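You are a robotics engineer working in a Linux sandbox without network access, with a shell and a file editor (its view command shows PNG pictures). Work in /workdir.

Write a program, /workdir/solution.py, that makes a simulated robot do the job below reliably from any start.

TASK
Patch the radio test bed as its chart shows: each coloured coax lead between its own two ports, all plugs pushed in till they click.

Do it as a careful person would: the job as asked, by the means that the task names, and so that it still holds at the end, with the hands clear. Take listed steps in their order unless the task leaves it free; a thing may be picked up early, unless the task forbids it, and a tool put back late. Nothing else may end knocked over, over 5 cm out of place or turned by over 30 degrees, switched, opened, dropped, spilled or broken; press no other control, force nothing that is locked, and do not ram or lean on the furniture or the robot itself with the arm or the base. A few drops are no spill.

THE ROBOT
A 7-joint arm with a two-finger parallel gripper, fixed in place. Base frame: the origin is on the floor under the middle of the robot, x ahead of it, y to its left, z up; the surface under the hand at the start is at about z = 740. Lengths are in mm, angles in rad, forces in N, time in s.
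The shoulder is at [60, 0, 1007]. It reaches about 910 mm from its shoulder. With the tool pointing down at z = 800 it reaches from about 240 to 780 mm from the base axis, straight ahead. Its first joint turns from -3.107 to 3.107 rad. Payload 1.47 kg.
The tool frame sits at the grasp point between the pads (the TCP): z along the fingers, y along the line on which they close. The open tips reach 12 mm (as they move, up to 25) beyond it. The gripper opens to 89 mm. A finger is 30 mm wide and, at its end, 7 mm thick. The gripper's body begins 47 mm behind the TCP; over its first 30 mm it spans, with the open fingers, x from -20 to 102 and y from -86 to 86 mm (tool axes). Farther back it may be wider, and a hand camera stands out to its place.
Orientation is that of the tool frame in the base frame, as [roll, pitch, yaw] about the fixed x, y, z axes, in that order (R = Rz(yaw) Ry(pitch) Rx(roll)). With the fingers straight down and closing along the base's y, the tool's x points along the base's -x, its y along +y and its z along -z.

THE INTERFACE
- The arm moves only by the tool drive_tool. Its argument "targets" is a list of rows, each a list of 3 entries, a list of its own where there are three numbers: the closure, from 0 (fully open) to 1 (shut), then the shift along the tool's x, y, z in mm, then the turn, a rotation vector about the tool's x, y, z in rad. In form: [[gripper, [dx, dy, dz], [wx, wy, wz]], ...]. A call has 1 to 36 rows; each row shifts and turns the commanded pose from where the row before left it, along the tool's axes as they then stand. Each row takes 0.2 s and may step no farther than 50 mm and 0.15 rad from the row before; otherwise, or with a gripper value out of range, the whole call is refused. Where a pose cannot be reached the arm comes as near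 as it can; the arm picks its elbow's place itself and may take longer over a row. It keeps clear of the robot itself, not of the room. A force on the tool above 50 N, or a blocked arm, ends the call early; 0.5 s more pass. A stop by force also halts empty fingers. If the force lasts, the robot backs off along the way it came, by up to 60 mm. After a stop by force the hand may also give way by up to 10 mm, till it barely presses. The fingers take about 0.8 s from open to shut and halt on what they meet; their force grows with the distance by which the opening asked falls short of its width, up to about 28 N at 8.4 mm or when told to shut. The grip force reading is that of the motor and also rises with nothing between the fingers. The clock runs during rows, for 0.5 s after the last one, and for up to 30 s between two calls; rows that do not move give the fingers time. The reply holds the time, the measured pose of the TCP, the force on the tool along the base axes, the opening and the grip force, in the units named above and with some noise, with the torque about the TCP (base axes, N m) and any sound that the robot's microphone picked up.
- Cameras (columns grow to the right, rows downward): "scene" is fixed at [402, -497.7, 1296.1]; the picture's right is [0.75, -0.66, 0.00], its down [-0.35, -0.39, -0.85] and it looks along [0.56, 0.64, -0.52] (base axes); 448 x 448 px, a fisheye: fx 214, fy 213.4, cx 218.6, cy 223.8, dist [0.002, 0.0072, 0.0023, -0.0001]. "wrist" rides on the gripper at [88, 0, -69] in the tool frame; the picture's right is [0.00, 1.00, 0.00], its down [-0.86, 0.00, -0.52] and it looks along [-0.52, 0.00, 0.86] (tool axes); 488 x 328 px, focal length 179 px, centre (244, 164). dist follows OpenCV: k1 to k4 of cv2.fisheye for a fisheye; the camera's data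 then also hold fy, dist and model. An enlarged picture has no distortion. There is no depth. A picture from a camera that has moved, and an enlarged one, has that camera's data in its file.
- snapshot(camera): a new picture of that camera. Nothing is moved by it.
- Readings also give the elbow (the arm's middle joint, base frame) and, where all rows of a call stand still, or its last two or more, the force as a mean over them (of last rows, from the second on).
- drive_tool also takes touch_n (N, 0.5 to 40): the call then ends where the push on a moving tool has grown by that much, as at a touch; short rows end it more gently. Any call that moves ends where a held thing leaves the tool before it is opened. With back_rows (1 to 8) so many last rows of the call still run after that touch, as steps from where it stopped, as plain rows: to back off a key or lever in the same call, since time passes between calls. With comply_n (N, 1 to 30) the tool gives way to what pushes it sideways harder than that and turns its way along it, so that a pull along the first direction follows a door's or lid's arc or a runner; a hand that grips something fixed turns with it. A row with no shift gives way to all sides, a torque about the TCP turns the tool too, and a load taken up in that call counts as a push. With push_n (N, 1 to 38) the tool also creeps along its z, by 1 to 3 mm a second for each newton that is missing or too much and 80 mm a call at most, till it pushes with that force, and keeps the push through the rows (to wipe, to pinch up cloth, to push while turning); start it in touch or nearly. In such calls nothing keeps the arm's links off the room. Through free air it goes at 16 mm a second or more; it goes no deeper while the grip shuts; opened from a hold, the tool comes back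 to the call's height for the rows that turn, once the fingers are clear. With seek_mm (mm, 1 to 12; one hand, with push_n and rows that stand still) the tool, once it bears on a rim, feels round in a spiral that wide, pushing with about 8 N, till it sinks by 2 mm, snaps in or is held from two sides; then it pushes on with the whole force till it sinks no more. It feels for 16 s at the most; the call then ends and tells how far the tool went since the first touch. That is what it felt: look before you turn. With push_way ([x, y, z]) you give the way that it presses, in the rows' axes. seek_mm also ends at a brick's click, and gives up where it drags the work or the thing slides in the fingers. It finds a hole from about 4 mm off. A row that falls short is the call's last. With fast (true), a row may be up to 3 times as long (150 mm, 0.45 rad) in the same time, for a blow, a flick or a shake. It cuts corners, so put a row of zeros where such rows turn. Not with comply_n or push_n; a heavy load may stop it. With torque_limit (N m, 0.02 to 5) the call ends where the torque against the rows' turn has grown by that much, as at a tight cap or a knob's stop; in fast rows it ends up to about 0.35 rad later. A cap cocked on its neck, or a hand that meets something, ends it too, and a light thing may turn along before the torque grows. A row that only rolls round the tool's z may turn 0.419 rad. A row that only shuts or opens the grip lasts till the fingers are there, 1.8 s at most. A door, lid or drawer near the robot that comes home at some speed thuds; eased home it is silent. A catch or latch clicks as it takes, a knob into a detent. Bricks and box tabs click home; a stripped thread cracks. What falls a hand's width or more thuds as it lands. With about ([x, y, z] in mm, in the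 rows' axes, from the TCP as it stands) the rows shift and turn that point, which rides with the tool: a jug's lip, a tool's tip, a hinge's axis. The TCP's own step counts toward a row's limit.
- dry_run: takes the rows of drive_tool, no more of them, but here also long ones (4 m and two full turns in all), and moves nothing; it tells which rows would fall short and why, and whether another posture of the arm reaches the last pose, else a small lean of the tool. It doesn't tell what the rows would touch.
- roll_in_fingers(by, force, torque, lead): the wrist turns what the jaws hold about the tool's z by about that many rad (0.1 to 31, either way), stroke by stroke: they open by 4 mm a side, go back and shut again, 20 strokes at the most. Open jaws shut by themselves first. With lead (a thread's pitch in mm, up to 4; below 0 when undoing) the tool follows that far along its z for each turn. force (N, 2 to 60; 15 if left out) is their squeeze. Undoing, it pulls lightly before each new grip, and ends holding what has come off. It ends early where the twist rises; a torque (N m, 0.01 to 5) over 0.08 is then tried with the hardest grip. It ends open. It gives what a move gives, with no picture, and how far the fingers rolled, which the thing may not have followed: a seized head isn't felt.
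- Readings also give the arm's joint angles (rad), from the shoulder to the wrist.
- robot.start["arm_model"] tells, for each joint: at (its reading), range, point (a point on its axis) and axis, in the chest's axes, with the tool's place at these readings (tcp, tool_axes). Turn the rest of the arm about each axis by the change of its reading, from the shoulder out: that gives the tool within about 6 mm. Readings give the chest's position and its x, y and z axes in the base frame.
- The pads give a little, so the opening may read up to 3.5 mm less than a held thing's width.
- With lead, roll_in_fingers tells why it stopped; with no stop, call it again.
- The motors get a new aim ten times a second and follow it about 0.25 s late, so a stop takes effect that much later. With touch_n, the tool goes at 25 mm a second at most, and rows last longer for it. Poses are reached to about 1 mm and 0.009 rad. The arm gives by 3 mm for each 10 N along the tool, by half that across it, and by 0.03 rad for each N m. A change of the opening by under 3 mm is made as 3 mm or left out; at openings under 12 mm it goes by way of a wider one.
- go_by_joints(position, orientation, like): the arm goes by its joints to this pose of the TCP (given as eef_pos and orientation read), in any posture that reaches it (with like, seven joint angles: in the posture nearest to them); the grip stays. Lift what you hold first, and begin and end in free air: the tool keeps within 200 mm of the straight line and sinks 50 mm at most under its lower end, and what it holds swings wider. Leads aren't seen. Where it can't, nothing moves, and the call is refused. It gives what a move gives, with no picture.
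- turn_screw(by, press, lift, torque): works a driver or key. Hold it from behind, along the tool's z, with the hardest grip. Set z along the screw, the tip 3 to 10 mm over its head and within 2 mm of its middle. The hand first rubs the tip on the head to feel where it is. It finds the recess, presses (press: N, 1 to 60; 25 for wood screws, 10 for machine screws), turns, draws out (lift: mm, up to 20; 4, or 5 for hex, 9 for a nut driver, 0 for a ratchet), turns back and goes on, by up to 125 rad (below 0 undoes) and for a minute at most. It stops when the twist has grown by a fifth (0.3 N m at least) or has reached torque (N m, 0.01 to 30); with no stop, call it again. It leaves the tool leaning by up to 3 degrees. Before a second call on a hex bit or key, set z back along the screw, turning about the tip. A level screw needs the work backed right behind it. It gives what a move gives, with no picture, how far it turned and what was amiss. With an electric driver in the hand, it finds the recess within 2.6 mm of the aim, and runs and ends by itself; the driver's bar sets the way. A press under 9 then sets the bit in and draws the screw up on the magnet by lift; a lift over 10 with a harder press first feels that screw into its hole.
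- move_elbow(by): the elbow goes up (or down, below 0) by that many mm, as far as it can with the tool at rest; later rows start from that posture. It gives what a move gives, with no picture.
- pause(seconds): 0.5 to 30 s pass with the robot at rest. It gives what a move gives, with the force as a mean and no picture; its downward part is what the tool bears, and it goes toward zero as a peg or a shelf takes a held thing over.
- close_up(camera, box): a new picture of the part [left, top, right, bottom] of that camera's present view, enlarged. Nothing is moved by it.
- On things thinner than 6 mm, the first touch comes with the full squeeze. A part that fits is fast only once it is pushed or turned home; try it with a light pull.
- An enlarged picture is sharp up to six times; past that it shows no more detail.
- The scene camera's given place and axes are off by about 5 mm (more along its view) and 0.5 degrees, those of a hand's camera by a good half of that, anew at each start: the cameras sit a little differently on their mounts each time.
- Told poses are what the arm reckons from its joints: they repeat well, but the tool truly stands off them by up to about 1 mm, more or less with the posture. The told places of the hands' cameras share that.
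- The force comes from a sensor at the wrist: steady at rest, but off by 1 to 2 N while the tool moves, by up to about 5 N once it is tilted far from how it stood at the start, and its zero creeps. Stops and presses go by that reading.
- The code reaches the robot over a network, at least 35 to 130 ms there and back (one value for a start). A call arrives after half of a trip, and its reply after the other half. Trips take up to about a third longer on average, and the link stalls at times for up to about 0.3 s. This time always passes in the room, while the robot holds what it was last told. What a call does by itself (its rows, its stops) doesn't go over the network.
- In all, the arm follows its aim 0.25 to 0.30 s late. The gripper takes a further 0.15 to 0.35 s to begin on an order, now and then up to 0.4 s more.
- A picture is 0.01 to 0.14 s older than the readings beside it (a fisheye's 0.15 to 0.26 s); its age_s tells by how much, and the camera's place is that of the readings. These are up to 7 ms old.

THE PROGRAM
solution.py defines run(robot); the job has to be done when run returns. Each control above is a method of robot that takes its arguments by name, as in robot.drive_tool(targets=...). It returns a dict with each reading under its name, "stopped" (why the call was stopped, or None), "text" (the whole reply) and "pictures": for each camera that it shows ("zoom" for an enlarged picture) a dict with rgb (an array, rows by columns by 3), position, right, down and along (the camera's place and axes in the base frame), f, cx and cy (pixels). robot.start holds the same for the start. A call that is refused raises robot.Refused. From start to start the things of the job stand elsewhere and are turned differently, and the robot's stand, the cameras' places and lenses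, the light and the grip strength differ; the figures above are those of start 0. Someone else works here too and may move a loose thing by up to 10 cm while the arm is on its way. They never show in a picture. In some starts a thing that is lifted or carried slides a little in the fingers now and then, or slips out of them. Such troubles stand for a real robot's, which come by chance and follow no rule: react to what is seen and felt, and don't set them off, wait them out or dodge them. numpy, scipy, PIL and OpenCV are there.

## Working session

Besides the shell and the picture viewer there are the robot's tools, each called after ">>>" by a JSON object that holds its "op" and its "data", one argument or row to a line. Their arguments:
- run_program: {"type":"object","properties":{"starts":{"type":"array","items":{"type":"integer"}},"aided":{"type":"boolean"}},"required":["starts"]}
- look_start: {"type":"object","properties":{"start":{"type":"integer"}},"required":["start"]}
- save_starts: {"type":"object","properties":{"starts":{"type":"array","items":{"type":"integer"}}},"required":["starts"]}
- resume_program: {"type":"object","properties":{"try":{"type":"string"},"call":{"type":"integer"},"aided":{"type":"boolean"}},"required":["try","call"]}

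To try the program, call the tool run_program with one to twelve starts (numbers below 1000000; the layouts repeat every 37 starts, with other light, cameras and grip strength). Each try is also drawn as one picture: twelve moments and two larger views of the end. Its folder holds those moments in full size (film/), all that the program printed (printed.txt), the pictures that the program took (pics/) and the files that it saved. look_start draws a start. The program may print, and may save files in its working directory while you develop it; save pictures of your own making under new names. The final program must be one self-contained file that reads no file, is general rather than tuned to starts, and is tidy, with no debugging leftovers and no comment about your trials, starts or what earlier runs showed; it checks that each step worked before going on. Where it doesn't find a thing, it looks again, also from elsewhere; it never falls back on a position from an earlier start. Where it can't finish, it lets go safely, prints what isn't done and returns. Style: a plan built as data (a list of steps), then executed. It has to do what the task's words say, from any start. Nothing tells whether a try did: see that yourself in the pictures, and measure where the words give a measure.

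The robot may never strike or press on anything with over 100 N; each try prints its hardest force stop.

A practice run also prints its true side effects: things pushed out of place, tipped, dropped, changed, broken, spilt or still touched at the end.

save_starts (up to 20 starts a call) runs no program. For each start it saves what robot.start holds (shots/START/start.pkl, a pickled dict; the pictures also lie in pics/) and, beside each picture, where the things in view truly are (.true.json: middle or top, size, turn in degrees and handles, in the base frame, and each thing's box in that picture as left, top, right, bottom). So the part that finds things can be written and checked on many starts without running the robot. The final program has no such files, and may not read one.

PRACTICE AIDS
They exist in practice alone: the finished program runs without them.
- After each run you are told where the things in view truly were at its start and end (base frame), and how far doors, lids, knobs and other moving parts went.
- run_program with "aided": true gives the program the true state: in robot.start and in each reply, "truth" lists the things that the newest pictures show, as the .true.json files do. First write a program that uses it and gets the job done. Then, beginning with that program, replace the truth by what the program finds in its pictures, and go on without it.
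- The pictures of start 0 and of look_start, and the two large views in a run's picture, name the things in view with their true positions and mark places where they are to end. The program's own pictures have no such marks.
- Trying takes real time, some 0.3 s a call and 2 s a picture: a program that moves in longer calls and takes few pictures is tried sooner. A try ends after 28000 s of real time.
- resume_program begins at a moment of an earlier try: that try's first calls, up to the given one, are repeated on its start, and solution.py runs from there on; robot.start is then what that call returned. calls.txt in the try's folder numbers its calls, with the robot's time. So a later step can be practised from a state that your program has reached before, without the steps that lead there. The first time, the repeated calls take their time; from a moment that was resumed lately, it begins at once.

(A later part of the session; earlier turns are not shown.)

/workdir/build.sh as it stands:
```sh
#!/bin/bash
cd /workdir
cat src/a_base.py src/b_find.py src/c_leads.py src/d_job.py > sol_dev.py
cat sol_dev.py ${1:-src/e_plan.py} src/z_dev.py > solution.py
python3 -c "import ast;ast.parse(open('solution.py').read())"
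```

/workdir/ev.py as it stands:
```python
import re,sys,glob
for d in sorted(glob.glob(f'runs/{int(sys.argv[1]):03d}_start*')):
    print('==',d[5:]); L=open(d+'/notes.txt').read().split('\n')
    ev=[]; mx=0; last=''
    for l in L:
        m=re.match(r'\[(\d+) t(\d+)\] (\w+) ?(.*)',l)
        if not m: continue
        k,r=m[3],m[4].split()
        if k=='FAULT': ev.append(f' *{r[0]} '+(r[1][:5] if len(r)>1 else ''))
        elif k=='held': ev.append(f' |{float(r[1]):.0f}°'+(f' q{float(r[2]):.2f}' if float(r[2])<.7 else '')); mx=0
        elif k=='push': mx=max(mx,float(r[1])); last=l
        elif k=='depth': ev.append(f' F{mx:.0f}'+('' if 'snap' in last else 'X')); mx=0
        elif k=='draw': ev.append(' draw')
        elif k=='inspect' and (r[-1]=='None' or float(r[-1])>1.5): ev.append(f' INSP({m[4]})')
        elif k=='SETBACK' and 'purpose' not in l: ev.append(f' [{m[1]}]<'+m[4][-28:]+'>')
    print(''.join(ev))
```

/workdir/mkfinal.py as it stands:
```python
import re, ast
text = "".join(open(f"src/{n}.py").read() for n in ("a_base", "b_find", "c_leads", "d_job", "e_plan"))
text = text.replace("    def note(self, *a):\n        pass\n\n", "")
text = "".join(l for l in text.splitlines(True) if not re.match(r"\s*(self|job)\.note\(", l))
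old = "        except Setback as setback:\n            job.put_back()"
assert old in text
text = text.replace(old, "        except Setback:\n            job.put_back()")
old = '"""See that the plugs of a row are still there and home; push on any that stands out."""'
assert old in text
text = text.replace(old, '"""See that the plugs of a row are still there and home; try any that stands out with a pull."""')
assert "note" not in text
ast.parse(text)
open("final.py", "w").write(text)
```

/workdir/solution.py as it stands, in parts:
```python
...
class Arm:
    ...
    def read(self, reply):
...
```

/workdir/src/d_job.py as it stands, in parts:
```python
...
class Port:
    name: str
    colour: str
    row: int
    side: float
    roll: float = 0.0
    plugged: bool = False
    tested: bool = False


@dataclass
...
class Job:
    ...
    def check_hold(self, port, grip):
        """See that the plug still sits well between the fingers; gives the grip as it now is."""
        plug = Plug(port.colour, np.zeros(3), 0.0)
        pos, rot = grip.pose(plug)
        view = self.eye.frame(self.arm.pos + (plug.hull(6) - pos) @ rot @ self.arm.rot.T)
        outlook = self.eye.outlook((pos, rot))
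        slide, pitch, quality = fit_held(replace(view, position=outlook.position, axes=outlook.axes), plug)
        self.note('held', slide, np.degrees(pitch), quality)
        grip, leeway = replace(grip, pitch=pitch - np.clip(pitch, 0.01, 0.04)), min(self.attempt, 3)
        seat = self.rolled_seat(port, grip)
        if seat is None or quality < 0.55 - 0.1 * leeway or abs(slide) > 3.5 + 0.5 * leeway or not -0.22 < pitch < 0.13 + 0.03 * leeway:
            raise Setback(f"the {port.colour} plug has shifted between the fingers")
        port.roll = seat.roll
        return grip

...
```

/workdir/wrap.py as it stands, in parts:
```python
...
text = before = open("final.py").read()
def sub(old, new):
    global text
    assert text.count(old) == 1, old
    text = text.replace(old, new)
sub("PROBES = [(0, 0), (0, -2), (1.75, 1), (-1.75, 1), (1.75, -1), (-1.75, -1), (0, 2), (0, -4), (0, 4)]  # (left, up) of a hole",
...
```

>>> {"op": "run_program", "data": {
  "starts": [141,178,215,252,289,326,182,137,778,1168,1207,102]
}}

```text
start 141: the program ran to its end; ended at 1125 s after 810 calls; force stops 0; side effects: none; picture: runs/031_start141/film.png
truly, at the start (base frame, mm): red coax lead middle [150.0, 511.0, 744.0]; red coax plug middle [107.0, 673.0, 746.0], turned -21.0 degrees; red coax plug middle [306.0, 436.0, 746.0], turned -87.0 degrees; yellow coax lead middle [173.0, 456.0, 745.0]; yellow coax plug middle [142.0, 625.0, 747.0], turned -22.0 degrees; yellow coax plug middle [320.0, 366.0, 746.0], turned -90.0 degrees; blue coax lead middle [116.0, 568.0, 743.0]; blue coax plug middle [64.0, 735.0, 746.0], turned -16.0 degrees; blue coax plug middle [266.0, 467.0, 746.0], turned -100.0 degrees; green coax lead middle [549.0,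 130.0, 743.0]; green coax plug middle [459.0, 282.0, 746.0], turned 2.0 degrees; green coax plug middle [717.0, 74.0, 746.0], turned -80.0 degrees; orange coax lead middle [323.0, 97.0, 743.0]; orange coax plug middle [277.0, 269.0, 746.0], turned -14.0 degrees; orange coax plug middle [470.0, -2.0, 746.0], turned -96.0 degrees; purple coax lead middle [438.0, 119.0, 743.0]
truly, at the end (base frame, mm): red coax lead middle [200.0, 493.0, 763.0]; red coax plug middle [147.0, 629.0, 779.0], turned -45.0 degrees; red coax plug middle [335.0, 449.0, 780.0], turned -42.0 degrees; yellow coax lead middle [188.0, 464.0, 760.0]; yellow coax plug middle [175.0, 596.0, 779.0], turned -49.0 degrees; yellow coax plug middle [303.0, 479.0, 779.0], turned -40.0 degrees; blue coax lead middle [225.0, 449.0, 763.0]; blue coax plug middle [205.0, 562.0, 780.0], turned -49.0 degrees; blue coax plug middle [366.0, 419.0, 780.0], turned -48.0 degrees; green coax lead middle [447.0, 229.0, 760.0]; green coax plug middle [422.0, 367.0, 779.0], turned -42.0 degrees; green coax plug middle [598.0, 205.0, 780.0], turned -59.0 degrees; orange coax lead middle [472.0, 195.0, 767.0]; orange coax plug middle [455.0, 336.0, 780.0], turned -43.0 degrees; orange coax plug middle [622.0, 167.0, 780.0], turned -59.0 degrees; purple coax lead middle [458.0, 205.0, 761.0]
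All leads are plugged in as the chart shows.

start 178: the program ran to its end; ended at 1018 s after 682 calls; force stops 0; side effects: none; picture: runs/031_start178/film.png
truly, at the start (base frame, mm): red coax lead middle [150.0, 511.0, 744.0]; red coax plug middle [306.0, 436.0, 746.0], turned -87.0 degrees; yellow coax lead middle [173.0, 456.0, 745.0]; yellow coax plug middle [142.0, 625.0, 747.0], turned -22.0 degrees; yellow coax plug middle [320.0, 366.0, 746.0], turned -90.0 degrees; blue coax lead middle [116.0, 568.0, 743.0]; blue coax plug middle [266.0, 467.0, 746.0], turned -100.0 degrees; green coax lead middle [549.0, 130.0, 743.0]; green coax plug middle [459.0, 282.0, 746.0], turned 2.0 degrees; orange coax lead middle [323.0, 97.0, 743.0]; orange coax plug middle [277.0, 269.0, 746.0], turned -14.0 degrees; orange coax plug middle [470.0, -2.0, 746.0], turned -96.0 degrees; purple coax lead middle [438.0, 119.0, 743.0]; purple coax plug middle [364.0, 281.0, 746.0], turned -4.0 degrees; purple coax plug middle [599.0, 46.0, 746.0], turned -86.0 degrees; channel emulator middle [461.0, 463.0, 774.0], turned -43.0 degrees
truly, at the end (base frame, mm): red coax lead middle [189.0, 484.0, 766.0]; red coax plug middle [147.0, 630.0, 780.0], turned -48.0 degrees; red coax plug middle [334.0, 450.0, 779.0], turned -45.0 degrees; yellow coax lead middle [187.0, 463.0, 764.0]; yellow coax plug middle [176.0, 597.0, 780.0], turned -49.0 degrees; yellow coax plug middle [302.0, 479.0, 779.0], turned -40.0 degrees; blue coax lead middle [220.0, 443.0, 767.0]; blue coax plug middle [205.0, 563.0, 780.0], turned -50.0 degrees; blue coax plug middle [367.0, 419.0, 780.0], turned -44.0 degrees; green coax lead middle [448.0, 229.0, 761.0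]; green coax plug middle [423.0, 367.0, 780.0], turned -42.0 degrees; green coax plug middle [599.0, 205.0, 780.0], turned -59.0 degrees; orange coax lead middle [473.0, 195.0, 766.0]; orange coax plug middle [455.0, 337.0, 780.0], turned -43.0 degrees; orange coax plug middle [622.0, 167.0, 780.0], turned -59.0 degrees; purple coax lead middle [459.0, 205.0, 761.0]
All leads are plugged in as the chart shows.

start 215: the program ran to its end; ended at 897 s after 651 calls; force stops 0; side effects: none; picture: runs/031_start215/film.png
truly, at the start (base frame, mm): red coax lead middle [150.0, 511.0, 744.0]; red coax plug middle [306.0, 436.0, 746.0], turned -87.0 degrees; yellow coax lead middle [173.0, 456.0, 745.0]; yellow coax plug middle [320.0, 366.0, 746.0], turned -90.0 degrees; blue coax lead middle [116.0, 568.0, 743.0]; blue coax plug middle [266.0, 467.0, 746.0], turned -100.0 degrees; green coax lead middle [549.0, 130.0, 743.0]; green coax plug middle [459.0, 282.0, 746.0], turned 2.0 degrees; green coax plug middle [717.0, 74.0, 746.0], turned -80.0 degrees; orange coax lead middle [323.0, 97.0, 743.0]; orange coax plug middle [277.0, 269.0, 746.0], turned -14.0 degrees; orange coax plug middle [470.0, -2.0, 746.0], turned -96.0 degrees; purple coax lead middle [438.0, 119.0, 743.0]; purple coax plug middle [364.0, 281.0, 746.0], turned -4.0 degrees; purple coax plug middle [599.0, 46.0, 746.0], turned -86.0 degrees; channel emulator middle [461.0, 463.0, 774.0], turned -43.0 degrees
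truly, at the end (base frame, mm): red coax lead middle [187.0, 483.0, 764.0]; red coax plug middle [147.0, 630.0, 780.0], turned -48.0 degrees; red coax plug middle [333.0, 450.0, 779.0], turned -47.0 degrees; yellow coax lead middle [186.0, 463.0, 763.0]; yellow coax plug middle [176.0, 596.0, 779.0], turned -49.0 degrees; yellow coax plug middle [303.0, 479.0, 779.0], turned -40.0 degrees; blue coax lead middle [219.0, 443.0, 765.0]; blue coax plug middle [206.0, 562.0, 780.0], turned -50.0 degrees; blue coax plug middle [366.0, 418.0, 780.0], turned -44.0 degrees; green coax lead middle [447.0, 229.0, 761.0]; green coax plug middle [423.0, 367.0, 780.0], turned -43.0 degrees; green coax plug middle [599.0, 205.0, 779.0], turned -59.0 degrees; orange coax lead middle [472.0, 195.0, 767.0]; orange coax plug middle [455.0, 336.0, 780.0], turned -43.0 degrees; orange coax plug middle [621.0, 166.0, 780.0], turned -59.0 degrees; purple coax lead middle [459.0, 205.0, 761.0]
All leads are plugged in as the chart shows.

start 252: the program ran to its end; ended at 1162 s after 799 calls; force stops 0; side effects: none; picture: runs/031_start252/film.png
truly, at the start (base frame, mm): red coax lead middle [150.0, 511.0, 744.0]; red coax plug middle [107.0, 673.0, 746.0], turned -21.0 degrees; red coax plug middle [306.0, 436.0, 746.0], turned -87.0 degrees; yellow coax lead middle [173.0, 456.0, 745.0]; yellow coax plug middle [142.0, 625.0, 747.0], turned -22.0 degrees; yellow coax plug middle [320.0, 366.0, 746.0], turned -90.0 degrees; blue coax lead middle [116.0, 568.0, 743.0]; blue coax plug middle [64.0, 735.0, 746.0], turned -16.0 degrees; blue coax plug middle [266.0, 467.0, 746.0], turned -100.0 degrees; green coax lead middle [549.0, 130.0, 743.0];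 green coax plug middle [459.0, 282.0, 746.0], turned 2.0 degrees; green coax plug middle [717.0, 74.0, 746.0], turned -80.0 degrees; orange coax lead middle [323.0, 97.0, 743.0]; orange coax plug middle [277.0, 269.0, 746.0], turned -14.0 degrees; orange coax plug middle [470.0, -2.0, 746.0], turned -96.0 degrees; purple coax lead middle [438.0, 119.0, 743.0]
truly, at the end (base frame, mm): red coax lead middle [185.0, 484.0, 767.0]; red coax plug middle [147.0, 629.0, 779.0], turned -47.0 degrees; red coax plug middle [335.0, 450.0, 780.0], turned -44.0 degrees; yellow coax lead middle [194.0, 463.0, 761.0]; yellow coax plug middle [176.0, 597.0, 780.0], turned -49.0 degrees; yellow coax plug middle [303.0, 479.0, 779.0], turned -39.0 degrees; blue coax lead middle [221.0, 433.0, 760.0]; blue coax plug middle [206.0, 562.0, 780.0], turned -49.0 degrees; blue coax plug middle [366.0, 418.0, 779.0], turned -45.0 degrees; green coax lead middle [447.0, 229.0, 760.0]; green coax plug middle [422.0, 367.0, 779.0], turned -42.0 degrees; green coax plug middle [598.0, 205.0, 779.0], turned -59.0 degrees; orange coax lead middle [473.0, 195.0, 766.0]; orange coax plug middle [455.0, 336.0, 780.0], turned -43.0 degrees; orange coax plug middle [622.0, 167.0, 780.0], turned -59.0 degrees; purple coax lead middle [459.0, 205.0, 761.0]
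All leads are plugged in as the chart shows.

start 289: the program ran to its end; ended at 952 s after 676 calls; force stops 0; side effects: none; picture: runs/031_start289/film.png
truly, at the start (base frame, mm): red coax lead middle [150.0, 511.0, 744.0]; red coax plug middle [107.0, 673.0, 746.0], turned -21.0 degrees; red coax plug middle [306.0, 436.0, 746.0], turned -87.0 degrees; yellow coax lead middle [173.0, 456.0, 745.0]; yellow coax plug middle [142.0, 625.0, 747.0], turned -22.0 degrees; yellow coax plug middle [320.0, 366.0, 746.0], turned -90.0 degrees; blue coax lead middle [116.0, 568.0, 743.0]; blue coax plug middle [64.0, 735.0, 746.0], turned -16.0 degrees; blue coax plug middle [266.0, 467.0, 746.0], turned -100.0 degrees; green coax lead middle [549.0, 130.0, 743.0]; green coax plug middle [459.0, 282.0, 746.0], turned 2.0 degrees; green coax plug middle [717.0, 74.0, 746.0], turned -80.0 degrees; orange coax lead middle [323.0, 97.0, 743.0]; orange coax plug middle [277.0, 269.0, 746.0], turned -14.0 degrees; orange coax plug middle [470.0, -2.0, 746.0], turned -96.0 degrees; purple coax lead middle [438.0, 119.0, 743.0]
truly, at the end (base frame, mm): red coax lead middle [189.0, 484.0, 766.0]; red coax plug middle [147.0, 631.0, 780.0], turned -49.0 degrees; red coax plug middle [334.0, 450.0, 779.0], turned -45.0 degrees; yellow coax lead middle [187.0, 463.0, 765.0]; yellow coax plug middle [176.0, 597.0, 780.0], turned -49.0 degrees; yellow coax plug middle [302.0, 479.0, 779.0], turned -40.0 degrees; blue coax lead middle [220.0, 443.0, 768.0]; blue coax plug middle [205.0, 562.0, 780.0], turned -50.0 degrees; blue coax plug middle [367.0, 419.0, 780.0], turned -44.0 degrees; green coax lead middle [447.0, 229.0, 761.0]; green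 coax plug middle [422.0, 367.0, 780.0], turned -43.0 degrees; green coax plug middle [599.0, 205.0, 780.0], turned -59.0 degrees; orange coax lead middle [472.0, 195.0, 767.0]; orange coax plug middle [455.0, 336.0, 780.0], turned -43.0 degrees; orange coax plug middle [621.0, 166.0, 780.0], turned -59.0 degrees; purple coax lead middle [459.0, 205.0, 761.0]
All leads are plugged in as the chart shows.

start 326: the program ran to its end; ended at 964 s after 690 calls; force stops 0; side effects: none; picture: runs/031_start326/film.png
truly, at the start (base frame, mm): red coax lead middle [150.0, 511.0, 744.0]; red coax plug middle [107.0, 673.0, 746.0], turned -21.0 degrees; red coax plug middle [306.0, 436.0, 746.0], turned -87.0 degrees; yellow coax lead middle [173.0, 456.0, 745.0]; yellow coax plug middle [142.0, 625.0, 747.0], turned -22.0 degrees; yellow coax plug middle [320.0, 366.0, 746.0], turned -90.0 degrees; blue coax lead middle [116.0, 568.0, 743.0]; blue coax plug middle [64.0, 735.0, 746.0], turned -16.0 degrees; blue coax plug middle [266.0, 467.0, 746.0], turned -100.0 degrees; green coax lead middle [549.0, 130.0, 743.0]; green coax plug middle [459.0, 282.0, 746.0], turned 2.0 degrees; green coax plug middle [717.0, 74.0, 746.0], turned -80.0 degrees; orange coax lead middle [323.0, 97.0, 743.0]; orange coax plug middle [277.0, 269.0, 746.0], turned -14.0 degrees; orange coax plug middle [470.0, -2.0, 746.0], turned -96.0 degrees; purple coax lead middle [438.0, 119.0, 743.0]
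truly, at the end (base frame, mm): red coax lead middle [189.0, 483.0, 765.0]; red coax plug middle [147.0, 630.0, 780.0], turned -47.0 degrees; red coax plug middle [334.0, 450.0, 779.0], turned -45.0 degrees; yellow coax lead middle [187.0, 463.0, 764.0]; yellow coax plug middle [176.0, 597.0, 780.0], turned -49.0 degrees; yellow coax plug middle [303.0, 479.0, 779.0], turned -40.0 degrees; blue coax lead middle [220.0, 443.0, 767.0]; blue coax plug middle [205.0, 563.0, 780.0], turned -50.0 degrees; blue coax plug middle [367.0, 419.0, 780.0], turned -45.0 degrees; green coax lead middle [447.0, 229.0, 761.0]; green coax plug middle [423.0, 367.0, 780.0], turned -43.0 degrees; green coax plug middle [598.0, 205.0, 779.0], turned -59.0 degrees; orange coax lead middle [473.0, 195.0, 767.0]; orange coax plug middle [455.0, 337.0, 780.0], turned -43.0 degrees; orange coax plug middle [622.0, 167.0, 780.0], turned -59.0 degrees; purple coax lead middle [458.0, 205.0, 761.0]
All leads are plugged in as the chart shows.

start 182: the program ran to its end; ended at 1025 s after 756 calls; force stops 0; side effects: none; picture: runs/031_start182/film.png
truly, at the start (base frame, mm): red coax lead middle [442.0, 247.0, 745.0]; red coax plug middle [526.0, 402.0, 746.0], turned -56.0 degrees; red coax plug middle [484.0, 75.0, 746.0], turned -138.0 degrees; yellow coax lead middle [245.0, 171.0, 743.0]; yellow coax plug middle [330.0, 327.0, 746.0], turned -57.0 degrees; blue coax lead middle [435.0, 144.0, 743.0]; blue coax plug middle [516.0, 302.0, 746.0], turned -53.0 degrees; blue coax plug middle [478.0, -26.0, 746.0], turned -137.0 degrees; green coax lead middle [446.0, -328.0, 743.0]; green coax plug middle [470.0, -159.0, 746.0], turned -38.0 degrees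; green coax plug middle [534.0, -485.0, 746.0], turned -120.0 degrees; orange coax lead middle [251.0, -262.0, 743.0]; orange coax plug middle [328.0, -102.0, 747.0], turned -54.0 degrees; purple coax lead middle [328.0, -209.0, 743.0]; purple coax plug middle [348.0, -32.0, 746.0], turned -35.0 degrees; purple coax plug middle [428.0, -355.0, 746.0], turned -117.0 degrees
truly, at the end (base frame, mm): red coax lead middle [449.0, 160.0, 759.0]; red coax plug middle [546.0, 281.0, 779.0], turned -80.0 degrees; red coax plug middle [520.0, 39.0, 780.0], turned -94.0 degrees; yellow coax lead middle [440.0, 163.0, 760.0]; yellow coax plug middle [553.0, 237.0, 779.0], turned -82.0 degrees; yellow coax plug middle [522.0, 84.0, 780.0], turned -93.0 degrees; blue coax lead middle [446.0, 96.0, 760.0]; blue coax plug middle [560.0, 192.0, 779.0], turned -82.0 degrees; blue coax plug middle [517.0, -6.0, 779.0], turned -93.0 degrees; green coax lead middle [445.0, -200.0, 764.0]; green coax plug middle [513.0, -82.0, 779.0], turned -91.0 degrees; green coax plug middle [529.0, -336.0, 779.0], turned -96.0 degrees; orange coax lead middle [438.0, -251.0, 764.0]; orange coax plug middle [511.0, -126.0, 780.0], turned -92.0 degrees; orange coax plug middle [525.0, -381.0, 780.0], turned -97.0 degrees; purple coax lead middle [421.0, -231.0, 762.0]
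All leads are plugged in as the chart shows.

start 137: the program ran to its end; ended at 768 s after 525 calls; force stops 0; side effects: none; picture: runs/031_start137/film.png
truly, at the start (base frame, mm): red coax lead middle [299.0, 447.0, 743.0]; red coax plug middle [215.0, 603.0, 746.0], turned 0.0 degrees; red coax plug middle [466.0, 386.0, 746.0], turned -82.0 degrees; yellow coax lead middle [163.0, 337.0, 743.0]; yellow coax plug middle [330.0, 276.0, 746.0], turned -82.0 degrees; blue coax lead middle [207.0, 449.0, 744.0]; blue coax plug middle [381.0, 417.0, 747.0], turned -72.0 degrees; green coax lead middle [612.0, 130.0, 743.0]; green coax plug middle [558.0, 299.0, 746.0], turned -11.0 degrees; green coax plug middle [764.0, 38.0, 746.0], turned -93.0 degrees; orange coax lead middle [457.0, 49.0, 743.0]; orange coax plug middle [399.0, 216.0, 746.0], turned -9.0 degrees; orange coax plug middle [611.0, -40.0, 746.0], turned -91.0 degrees; purple coax lead middle [493.0, 143.0, 743.0]; purple coax plug middle [405.0, 297.0, 746.0], turned 1.0 degrees; purple coax plug middle [660.0, 85.0, 747.0], turned -81.0 degrees
truly, at the end (base frame, mm): red coax lead middle [308.0, 459.0, 764.0]; red coax plug middle [274.0, 600.0, 779.0], turned -46.0 degrees; red coax plug middle [457.0, 433.0, 780.0], turned -46.0 degrees; yellow coax lead middle [297.0, 447.0, 762.0]; yellow coax plug middle [304.0, 567.0, 780.0], turned -47.0 degrees; yellow coax plug middle [426.0, 465.0, 780.0], turned -45.0 degrees; blue coax lead middle [348.0, 403.0, 758.0]; blue coax plug middle [335.0, 534.0, 779.0], turned -47.0 degrees; blue coax plug middle [489.0, 401.0, 779.0], turned -45.0 degrees; green coax lead middle [570.0, 192.0, 765.0]; green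 coax plug middle [542.0, 347.0, 780.0], turned -44.0 degrees; green coax plug middle [705.0, 141.0, 779.0], turned -42.0 degrees; orange coax lead middle [602.0, 159.0, 772.0]; orange coax plug middle [574.0, 315.0, 780.0], turned -44.0 degrees; orange coax plug middle [739.0, 111.0, 780.0], turned -40.0 degrees; purple coax lead middle [566.0, 160.0, 760.0]
All leads are plugged in as the chart shows.

start 778: the program ran to its end; ended at 928 s after 607 calls; force stops 0; side effects: none; picture: runs/031_start778/film.png
truly, at the start (base frame, mm): red coax lead middle [225.0, 544.0, 743.0]; red coax plug middle [152.0, 705.0, 746.0], turned -4.0 degrees; red coax plug middle [387.0, 470.0, 746.0], turned -86.0 degrees; yellow coax lead middle [176.0, 409.0, 743.0]; yellow coax plug middle [89.0, 556.0, 746.0], turned 1.0 degrees; yellow coax plug middle [345.0, 345.0, 746.0], turned -80.0 degrees; blue coax lead middle [148.0, 515.0, 743.0]; blue coax plug middle [88.0, 683.0, 746.0], turned -9.0 degrees; blue coax plug middle [300.0, 428.0, 746.0], turned -91.0 degrees; green coax lead middle [671.0, 203.0, 743.0]; green coax plug middle [543.0, 326.0, 746.0], turned 18.0 degrees; orange coax lead middle [452.0, 139.0, 743.0]; orange coax plug middle [384.0, 303.0, 746.0], turned -7.0 degrees; purple coax lead middle [361.0, 182.0, 744.0]; purple coax plug middle [266.0, 332.0, 746.0], turned 6.0 degrees
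truly, at the end (base frame, mm): red coax lead middle [267.0, 534.0, 759.0]; red coax plug middle [236.0, 679.0, 780.0], turned -25.0 degrees; red coax plug middle [408.0, 527.0, 780.0], turned -50.0 degrees; yellow coax lead middle [255.0, 543.0, 762.0]; yellow coax plug middle [276.0, 659.0, 780.0], turned -25.0 degrees; yellow coax plug middle [380.0, 561.0, 779.0], turned -48.0 degrees; blue coax lead middle [314.0, 496.0, 762.0]; blue coax plug middle [317.0, 641.0, 779.0], turned -26.0 degrees; blue coax plug middle [437.0, 492.0, 780.0], turned -49.0 degrees; green coax lead middle [523.0, 290.0, 764.0]; green coax plug middle [486.0, 434.0, 779.0], turned -47.0 degrees; green coax plug middle [671.0, 254.0, 780.0], turned -46.0 degrees; orange coax lead middle [552.0, 257.0, 771.0]; orange coax plug middle [515.0, 400.0, 780.0], turned -50.0 degrees; orange coax plug middle [702.0, 221.0, 780.0], turned -46.0 degrees; purple coax lead middle [520.0, 257.0, 760.0]
All leads are plugged in as the chart shows.

start 1168: the program ran to its end; ended at 803 s after 586 calls; force stops 0; side effects: none; picture: runs/031_start1168/film.png
truly, at the start (base frame, mm): red coax lead middle [279.0, 564.0, 743.0]; red coax plug middle [258.0, 740.0, 746.0], turned -22.0 degrees; red coax plug middle [411.0, 445.0, 746.0], turned -104.0 degrees; yellow coax lead middle [229.0, 309.0, 743.0]; yellow coax plug middle [147.0, 470.0, 746.0], turned 0.0 degrees; yellow coax plug middle [390.0, 219.0, 747.0], turned -98.0 degrees; blue coax lead middle [261.0, 438.0, 743.0]; blue coax plug middle [187.0, 599.0, 746.0], turned -4.0 degrees; blue coax plug middle [422.0, 364.0, 746.0], turned -86.0 degrees; green coax lead middle [468.0, 149.0, 745.0];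 green coax plug middle [348.0, 281.0, 747.0], turned 12.0 degrees; green coax plug middle [646.0, 115.0, 746.0], turned -77.0 degrees; orange coax lead middle [544.0, 84.0, 743.0]; orange coax plug middle [470.0, 245.0, 746.0], turned -4.0 degrees; orange coax plug middle [705.0, 11.0, 746.0], turned -86.0 degrees; purple coax lead middle [725.0, 155.0, 743.0]
truly, at the end (base frame, mm): red coax lead middle [336.0, 469.0, 763.0]; red coax plug middle [289.0, 604.0, 779.0], turned -43.0 degrees; red coax plug middle [491.0, 455.0, 779.0], turned -45.0 degrees; yellow coax lead middle [327.0, 456.0, 763.0]; yellow coax plug middle [321.0, 573.0, 780.0], turned -45.0 degrees; yellow coax plug middle [458.0, 486.0, 779.0], turned -43.0 degrees; blue coax lead middle [379.0, 415.0, 760.0]; blue coax plug middle [353.0, 541.0, 780.0], turned -44.0 degrees; blue coax plug middle [524.0, 424.0, 779.0], turned -44.0 degrees; green coax lead middle [595.0, 220.0, 767.0]; green coax plug middle [578.0, 372.0, 780.0], turned -43.0 degrees; green coax plug middle [738.0, 175.0, 780.0], turned -55.0 degrees; orange coax lead middle [624.0, 187.0, 770.0]; orange coax plug middle [611.0, 342.0, 780.0], turned -44.0 degrees; orange coax plug middle [765.0, 138.0, 780.0], turned -55.0 degrees; purple coax lead middle [599.0, 199.0, 760.0]
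All leads are plugged in as the chart shows.

start 1207: the program ran to its end; ended at 764 s after 529 calls; force stops 0; side effects: none; picture: runs/031_start1207/film.png
truly, at the start (base frame, mm): red coax lead middle [296.0, 473.0, 743.0]; red coax plug middle [223.0, 634.0, 746.0], turned -4.0 degrees; red coax plug middle [458.0, 400.0, 746.0], turned -86.0 degrees; yellow coax lead middle [238.0, 353.0, 743.0]; yellow coax plug middle [142.0, 502.0, 746.0], turned 4.0 degrees; yellow coax plug middle [409.0, 303.0, 746.0], turned -78.0 degrees; blue coax lead middle [261.0, 438.0, 743.0]; blue coax plug middle [187.0, 599.0, 746.0], turned -4.0 degrees; blue coax plug middle [422.0, 364.0, 746.0], turned -86.0 degrees; green coax lead middle [674.0, 137.0, 743.0]; green coax plug middle [581.0, 288.0, 746.0], turned 3.0 degrees; orange coax lead middle [531.0, 44.0, 743.0]; orange coax plug middle [439.0, 196.0, 746.0], turned 3.0 degrees; purple coax lead middle [579.0, 119.0, 743.0]; purple coax plug middle [506.0, 281.0, 746.0], turned -4.0 degrees
truly, at the end (base frame, mm): red coax lead middle [315.0, 479.0, 764.0]; red coax plug middle [281.0, 626.0, 779.0], turned -42.0 degrees; red coax plug middle [461.0, 447.0, 780.0], turned -46.0 degrees; yellow coax lead middle [304.0, 468.0, 762.0]; yellow coax plug middle [314.0, 596.0, 780.0], turned -43.0 degrees; yellow coax plug middle [429.0, 478.0, 780.0], turned -45.0 degrees; blue coax lead middle [356.0, 426.0, 762.0]; blue coax plug middle [346.0, 565.0, 780.0], turned -43.0 degrees; blue coax plug middle [493.0, 415.0, 780.0], turned -45.0 degrees; green coax lead middle [577.0, 219.0, 763.0]; green coax plug middle [546.0, 361.0, 780.0], turned -44.0 degrees; green coax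 plug middle [725.0, 192.0, 780.0], turned -48.0 degrees; orange coax lead middle [608.0, 185.0, 770.0]; orange coax plug middle [578.0, 330.0, 780.0], turned -45.0 degrees; orange coax plug middle [755.0, 159.0, 780.0], turned -46.0 degrees; purple coax lead middle [581.0, 190.0, 761.0]
All leads are plugged in as the chart shows.

start 102: the program ran to its end; ended at 755 s after 540 calls; force stops 0; side effects: none; picture: runs/031_start102/film.png
truly, at the start (base frame, mm): red coax lead middle [190.0, 508.0, 744.0]; red coax plug middle [352.0, 435.0, 746.0], turned -86.0 degrees; yellow coax lead middle [126.0, 553.0, 743.0]; yellow coax plug middle [285.0, 474.0, 746.0], turned -89.0 degrees; blue coax lead middle [224.0, 481.0, 745.0]; blue coax plug middle [173.0, 654.0, 746.0], turned -9.0 degrees; blue coax plug middle [368.0, 374.0, 746.0], turned -99.0 degrees; green coax lead middle [591.0, 166.0, 743.0]; green coax plug middle [480.0, 304.0, 746.0], turned 10.0 degrees; green coax plug middle [766.0, 134.0, 746.0], turned -72.0 degrees; orange coax lead middle [374.0, 81.0, 741.0]; orange coax plug middle [291.0, 237.0, 746.0], turned 0.0 degrees; orange coax plug middle [540.0, 18.0, 746.0], turned -82.0 degrees; purple coax lead middle [477.0, 115.0, 743.0]; purple coax plug middle [393.0, 272.0, 746.0], turned 0.0 degrees; purple coax plug middle [642.0, 52.0, 746.0], turned -82.0 degrees
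truly, at the end (base frame, mm): red coax lead middle [219.0, 506.0, 770.0]; red coax plug middle [179.0, 655.0, 780.0], turned -43.0 degrees; red coax plug middle [364.0, 470.0, 780.0], turned -43.0 degrees; yellow coax lead middle [205.0, 492.0, 762.0]; yellow coax plug middle [211.0, 624.0, 780.0], turned -44.0 degrees; yellow coax plug middle [331.0, 498.0, 780.0], turned -40.0 degrees; blue coax lead middle [260.0, 451.0, 766.0]; blue coax plug middle [245.0, 593.0, 780.0], turned -43.0 degrees; blue coax plug middle [398.0, 440.0, 779.0], turned -42.0 degrees; green coax lead middle [485.0, 246.0, 762.0]; green coax plug middle [457.0, 391.0, 780.0], turned -40.0 degrees; green coax plug middle [632.0, 216.0, 779.0], turned -52.0 degrees; orange coax lead middle [514.0, 213.0, 769.0]; orange coax plug middle [491.0, 362.0, 780.0], turned -40.0 degrees; orange coax plug middle [660.0, 180.0, 780.0], turned -51.0 degrees; purple coax lead middle [492.0, 221.0, 761.0]
All leads are plugged in as the chart shows.
```

```bash
cd /workdir && python3 ev.py 31 2>&1 | sed -E 's/\|-?[0-9]+° F[0-9]+ ?/./g' | cut -c1-420 | paste - -; grep -c "hooked\|crossing\|drawn False" runs/031_start*/notes.txt | grep -v ":0"; grep -v "push\|lifted\|carried\|emulator\|inspect\|receiver\|OUT" runs/031_start182/notes.txt | cut -c1-150 | sed -n 1,62p
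```

```text
== 031_start102	 draw ......draw ......
== 031_start1168	 .draw .draw ..........
== 031_start1207	 draw .....draw .......
== 031_start137	 ...[67]<ngers came down on something> draw .........
== 031_start141	 .draw .draw .[88]<ngers came down on something> [106]<ngers came down on something> [124]<annot be taken where it lies> .draw |14° [165]< shifted between the fingers> .[203]<ngers came down on something> ..|4° [241]< shifted between the fingers> .....
== 031_start178	 .draw .draw .[88]<ngers came down on something> [106]<ngers came down on something> [124]<ngers came down on something> .draw ........
== 031_start182	 ..[58]<annot be taken where it lies> [76]<annot be taken where it lies> .[103]<ngers came down on something> draw ..draw |10° q0.30 F27X [167]<not click into transmitter C> .....[230]<annot be taken where it lies> [248]<annot be taken where it lies> ..
== 031_start215	 ..draw .[81]<ngers came down on something> [99]<ngers came down on something> [117]<ngers came down on something> .draw ........
== 031_start252	 .draw .draw .[87]<ngers came down on something> [105]<ngers came down on something> [123]<ngers came down on something> .draw |-0° q0.64 F16 [182]< or slipped as it was lifted> ..[218]<ngers came down on something> ..draw ...
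== 031_start289	 .draw .draw .[88]<ngers came down on something> [106]<ngers came down on something> [124]<ngers came down on something> .draw ........
== 031_start326	 .draw .draw .[88]<ngers came down on something> [106]<ngers came down on something> [124]<ngers came down on something> .draw ........
== 031_start778	 draw .....draw [119]<gers did not reach the bench> draw .......
[4 t23] bench 740.400 [3.44, -1.43, -3.37]
[7 t29] transmitter [562.72, 245.13, 780.4] 0.093 1.000
[33 t63] covers {'blue': {'red'}, 'purple': {'orange'}}
[33 t63] order ['red', 'blue', 'green', 'orange', 'purple', 'yellow']
[40 t74] transmitter A red [527.17, 403.98, 746.9] 0.600 [Grip(tilt=0.0, back=0.0, lift=1.5, pitch=0.0)] 8 
[40 t85] touch -0.200 [-0.12, -0.6, -1.7]
[40 t88] pinched 12.900 1.000
[41 t98] lettering 0.975 [0.4, -0.7]
[42 t98] held -0.130 2.578 0.781
[42 t113] depth -0.110 [-0.54, -0.07, -0.34]
[49 t124] IN 2 red [488.86, 69.71, 746.9] -0.379 [Grip(tilt=0.0, back=0.0, lift=1.5, pitch=0.0)] 8 
[49 t133] touch -0.500 [0.22, 0.27, -2.0]
[49 t136] pinched 12.900 1.900
[50 t142] lettering 0.996 [0.0, -0.3]
[51 t142] held -0.400 1.478 0.978
[51 t158] depth 0.552 [-1.02, -0.75, -0.73]
[58 t170] transmitter C blue [517.64, 303.45, 746.9] 0.656 [] 0 crowdedhard
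[58 t170] SETBACK the blue plug cannot be taken where it lies
[61 t179] transmitter [562.67, 245.13, 780.4] 0.094 1.000
[76 t200] transmitter C blue [517.85, 303.4, 746.9] 0.650 [] 0 crowdedhard
[76 t200] SETBACK the blue plug cannot be taken where it lies
[79 t206] transmitter [562.53, 245.08, 780.4] 0.094 1.000
[94 t227] IN 3 blue [479.48, -27.52, 746.9] -0.827 [Grip(tilt=0.0, back=0.0, lift=1.5, pitch=0.0)] 8 
[94 t236] touch -0.200 [0.28, -0.19, -1.7]
[94 t239] pinched 12.900 1.400
[95 t246] lettering 0.991 [0.1, 0.1]
[96 t246] held -0.140 1.238 0.922
[96 t263] depth -0.790 [-0.1, 0.76, -0.01]
[103 t275] transmitter C blue [506.9, 274.7, 746.9] 0.670 [Grip(tilt=0.0, back=0.0, lift=1.5, pitch=0.0)] 7 crowded
[103 t286] touch 29.300 [0.8, 0.63, 24.5]
[103 t286] SETBACK the fingers came down on something
[122 t307] draw  24 24.302 39.000 [502.41, -465.01, 746.9] [449.2, -412.15, 746.9] [482.28, -432.69, 746.9] Grip(tilt=0.3, back=0.0, lift=0.6, pitch=0
[122 t316] touch 0.084 [-0.26, -0.19, -0.52]
[122 t319] pinched 3.600 0.000
[122 t326] drawn True 8.000
[129 t358] touch 0.100 [-0.39, -0.83, -1.4]
[129 t360] pinched 12.900 1.200
[130 t370] lettering 0.977 [0.0, 0.8]
[131 t370] held 1.070 2.796 0.982
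[131 t383] depth -1.978 [-1.03, 1.4, 0.06]
[138 t403] touch 0.100 [0.24, -0.25, -1.4]
[138 t406] pinched 12.900 0.800
[139 t413] lettering 0.992 [0.2, 0.2]
[140 t413] held -0.140 1.238 0.934
[140 t430] depth -0.979 [-0.72, -0.11, -0.58]
[143 t440] transmitter [562.7, 244.96, 780.4] 0.092 1.000
[158 t461] transmitter C blue [506.86, 274.49, 746.9] 0.664 [Grip(tilt=0.0, back=7.0, lift=1.5, pitch=0.0)] 7 crowdedhard
[158 t461] draw  24 13.104 39.000 [476.63, 249.88, 746.9] [460.58, 202.53, 746.9] [490.81, 227.14, 746.9] Grip(tilt=0.0, back=0.0, lift=0.6, pitch=0.0
[158 t471] touch -0.200 [0.49, 0.08, -0.8]
[158 t474] pinched 3.600 0.500
[158 t480] drawn True 8.000
[165 t499] transmitter C blue [493.34, 226.65, 746.9] 0.462 [Grip(tilt=0.0, back=0.0, lift=1.5, pitch=0.0)] 8 
[165 t510] touch 0.100 [0.03, 0.12, -1.4]
[165 t512] pinched 12.900 1.200
[166 t520] lettering 0.980 [0.3, -0.3]
[167 t520] held -1.060 9.752 0.297
[167 t541] depth 8.884 [0.26, -0.23, -0.08]
[167 t544] SETBACK the blue plug did not click into transmitter C
[174 t577] touch 0.000 [-0.18, 0.4, -1.5]
[174 t579] pinched 12.900 1.200
[175 t593] lettering 0.977 [-0.1, 0.3]
[176 t593] held -0.530 2.395 0.982
```

```bash
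cd /workdir && grep "^\[167 " runs/031_start182/notes.txt | cut -c1-90; grep -h " held " runs/0{22,27,30,31}_start*/notes.txt | awk '{print $6}' | sort -n | head -12 | tr '\n' ' '; echo; grep -h -A22 " held " runs/0{22,27,30,31}_start*/notes.txt | grep " held \| depth " | awk '$3=="held"{h=$0;q=$6;p=$5;n=0} $3=="depth"{n++; if(n==1&&(q<0.7||p>6.5||$4>2||$4<-4)) print h" -> "$4}' | cut -c1-80; python3 - <<'EOF'
import glob
from PIL import Image
pics=sorted((p for p in glob.glob('/workdir/runs/031_start182/pics/*.png') if not p.split('/')[-1].startswith('000')), key=lambda p:int(p.split('/')[-1].split('_')[0]))
s=Image.new('RGB',(900,300))
for k,i in enumerate((166,175)): s.paste(Image.open(pics[i]).convert('RGB').resize((450,300)),(450*k,0))
s.save('/workdir/held182.png')
EOF
```

```text
[167 t520] held -1.060 9.752 0.297
[167 t525] push 2.284 0.288 -0.184 0.010 
[167 t526] push 5.381 0.265 -0.156 -0.210 
[167 t527] push 6.114 3.867 -1.099 -0.850 
[167 t528] push 7.209 4.521 -0.456 -1.490 
[167 t530] push 7.834 7.905 -1.218 -0.250 
[167 t531] push 8.033 13.035 -1.628 2.110 
[167 t532] push 8.232 19.463 -1.969 4.810 
[167 t533] push 8.332 20.735 -1.279 2.460 
[167 t534] push 8.622 26.608 -1.359 4.630 
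[167 t536] push 12.150 22.304 -1.516 -0.220 
[167 t537] push 14.185 25.844 -3.097 1.750 
[167 t538] push 20.419 15.401 -3.218 -5.650 
[167 t541] depth 8.884 [0.26, -0.23, -0.08]
[167 t544] SETBACK the blue plug did not click into transmitter C
0.297 0.496 0.641 0.681 0.715 0.728 0.731 0.735 0.753 0.755 0.759 0.759 
[42 t88] held -0.740 0.837 0.916 -> -7.537
[78 t287] held -1.400 1.261 0.951 -> -6.389
[212 t716] held -0.600 5.558 0.681 -> -0.323
[60 t194] held 0.670 4.274 0.880 -> -8.518
[149 t565] held 0.200 7.380 0.840 -> 0.950
[214 t805] held -3.400 9.351 0.883 -> -7.533
[219 t773] held -2.540 1.077 0.895 -> 2.587
[167 t520] held -1.060 9.752 0.297 -> 8.884
[205 t717] held -0.270 7.471 0.961 -> -2.481
[178 t563] held 4.130 -0.080 0.929 -> -4.847
[164 t565] held 0.330 -0.264 0.641 -> -0.052
[146 t565] held -2.930 0.264 0.967 -> 2.205
```

View /workdir/held182.png

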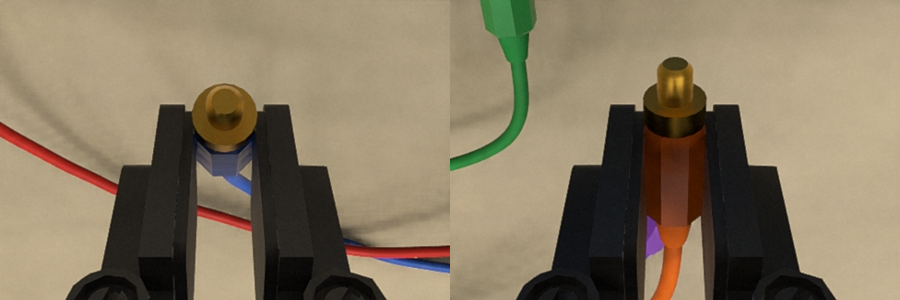

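```bash
cd /workdir && python3 - <<'EOF'
p='src/d_job.py'
t=open(p).read()
def sub(old,new):
    global t
    assert t.count(old)==1,old
    t=t.replace(old,new)
sub("    tested: bool = False\n","    tested: bool = False\n    refusals: int = 0  # how often its plug sat too badly between the fingers\n")
sub("np.clip(pitch, 0.01, 0.04)), min(self.attempt, 3)","np.clip(pitch, 0.01, 0.04)), min(port.refusals, 3)")
sub("""        if seat is None or quality < 0.55 - 0.1 * leeway or abs(slide) > 3.5 + 0.5 * leeway or not -0.22 < pitch < 0.13 + 0.03 * leeway:
""","""        if (seat is None or quality < 0.55 - 0.04 * leeway or abs(slide) > 3.5 + 0.5 * leeway
                or not -0.22 < pitch < 0.13 + 0.03 * leeway):
            port.refusals += 1
""")
open(p,'w').write(t)
m=open('mkfinal.py').read()
a=m.index('old = \'"""See that'); b=m.index('assert "note"')
open('mkfinal.py','w').write(m[:a]+m[b:])
w=open('wrap.py').read().replace("    assert text.count(old) == 1, old\n","    assert text.count(old) <= 1, old\n")
open('wrap.py','w').write(w)
EOF
./build.sh && python3 mkfinal.py && python3 wrap.py && awk 'length>120' solution.py | wc -l && grep -c "open(\|pickle\|truth\|note" solution.py; diff final_v1.py solution.py; cp solution.py final_v2.py; python3 -c "import final_v2"; md5sum solution.py
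```

```text
0
0
53c53
< HUES = {"red": (-18, 11), "orange": (11, 35), "yellow": (35, 62), "green": (95, 170),
---
> HUES = {"red": (-18, 11), "orange": (11, 35), "yellow": (35, 80), "green": (95, 170),
828a829
>     refusals: int = 0  # how often its plug sat too badly between the fingers
1218c1219
<         Ways come first that hold it close to the plug and leave much room round both."""
---
>         Ways come first that cross no finished lead, hold the cable close to the plug and leave much room."""
1220,1222c1221,1227
<         options = sorted(itertools.product(flat.holds(plug, room), costs),
<                          key=lambda pair: pair[0].length / 40 + max(19 - pair[0].room, 0) / 2 + costs[pair[1]])
<         for hold, margin in options:
---
>         finished = flat.distance(flat.others(*{other.colour for other in self.empty_ports()}))
> 
>         def cost(option):
>             hold, margin, crossing = option
>             return hold.length / 40 + max(19 - hold.room, 0) / 2 + costs[margin] + 8 * crossing
> 
>         for hold, margin, crossing in sorted(itertools.product(flat.holds(plug, room), costs, (False, True)), key=cost):
1225c1230
<                 spot = hold.drag(plug, goal)
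---
>                 spot, path = hold.drag(plug, goal), flat.pixel(np.linspace(hold.pose.middle, goal.middle, 40))
1227c1232
<                         and sample(room, flat.pixel(goal.middle)) > 5
---
>                         and sample(room, path[-1]) > 5 and (sample(finished, path).min() < 5) == crossing
1234c1239
<         """Take a lead by its cable and draw it to a goal."""
---
>         """Take a lead by its cable and draw it to a goal. If something goes taut, give it slack before rising."""
1239c1244,1245
<         if arm.follow([(start + 13 * UP, arm.rot), (pos + 13 * UP, rot)], step=5, settle=0, touch_n=5):
---
>         arrived = arm.follow([(start + 13 * UP, arm.rot), (pos + 13 * UP, rot)], step=5, settle=0, touch_n=5)
>         if arrived:
1242c1248,1249
<         arm.move(arm.pos + 8 * ahead(heading_of(start - pos)), step=5, settle=0, touch_n=3)
---
>         slack = 8.0 if arrived else np.clip(flat_distance(arm.pos, start), 8, 45)
>         arm.move(arm.pos + slack * ahead(heading_of(start - pos)), step=5, settle=0, touch_n=3)
1320c1327
<         grip, leeway = replace(grip, pitch=pitch - np.clip(pitch, 0.01, 0.04)), min(self.attempt, 3)
---
>         grip, leeway = replace(grip, pitch=pitch - np.clip(pitch, 0.01, 0.04)), min(port.refusals, 3)
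1322c1329
<         if (seat is None or quality < 0.55 - 0.1 * leeway or abs(slide) > 3.5 + 0.5 * leeway
---
>         if (seat is None or quality < 0.55 - 0.04 * leeway or abs(slide) > 3.5 + 0.5 * leeway
1323a1331
>             port.refusals += 1
35519a033230402bebc3201eda607447  solution.py
```

>>> {"op": "run_program", "data": {
  "starts": [182]
}}

```text
start 182: the program ran to its end; ended at 962 s after 714 calls; force stops 0; side effects: none; picture: runs/032_start182/film.png
truly, at the start (base frame, mm): red coax lead middle [442.0, 247.0, 745.0]; red coax plug middle [526.0, 402.0, 746.0], turned -56.0 degrees; red coax plug middle [484.0, 75.0, 746.0], turned -138.0 degrees; yellow coax lead middle [245.0, 171.0, 743.0]; yellow coax plug middle [330.0, 327.0, 746.0], turned -57.0 degrees; blue coax lead middle [435.0, 144.0, 743.0]; blue coax plug middle [516.0, 302.0, 746.0], turned -53.0 degrees; blue coax plug middle [478.0, -26.0, 746.0], turned -137.0 degrees; green coax lead middle [446.0, -328.0, 743.0]; green coax plug middle [470.0, -159.0, 746.0], turned -38.0 degrees; green coax plug middle [534.0, -485.0, 746.0], turned -120.0 degrees; orange coax lead middle [251.0, -262.0, 743.0]; orange coax plug middle [328.0, -102.0, 747.0], turned -54.0 degrees; purple coax lead middle [328.0, -209.0, 743.0]; purple coax plug middle [348.0, -32.0, 746.0], turned -35.0 degrees; purple coax plug middle [428.0, -355.0, 746.0], turned -117.0 degrees
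truly, at the end (base frame, mm): red coax lead middle [447.0, 165.0, 759.0]; red coax plug middle [541.0, 287.0, 779.0], turned -84.0 degrees; red coax plug middle [519.0, 40.0, 779.0], turned -95.0 degrees; yellow coax lead middle [436.0, 167.0, 760.0]; yellow coax plug middle [545.0, 243.0, 780.0], turned -85.0 degrees; yellow coax plug middle [522.0, 84.0, 780.0], turned -93.0 degrees; blue coax lead middle [442.0, 100.0, 760.0]; blue coax plug middle [550.0, 198.0, 780.0], turned -85.0 degrees; blue coax plug middle [517.0, -6.0, 779.0], turned -93.0 degrees; green coax lead middle [445.0, -200.0, 764.0]; green coax plug middle [513.0, -81.0, 780.0], turned -92.0 degrees; green coax plug middle [530.0, -336.0, 779.0], turned -97.0 degrees; orange coax lead middle [439.0, -251.0, 764.0]; orange coax plug middle [511.0, -126.0, 780.0], turned -92.0 degrees; orange coax plug middle [526.0, -381.0, 780.0], turned -96.0 degrees; purple coax lead middle [421.0, -231.0, 762.0]
All leads are plugged in as the chart shows.
```

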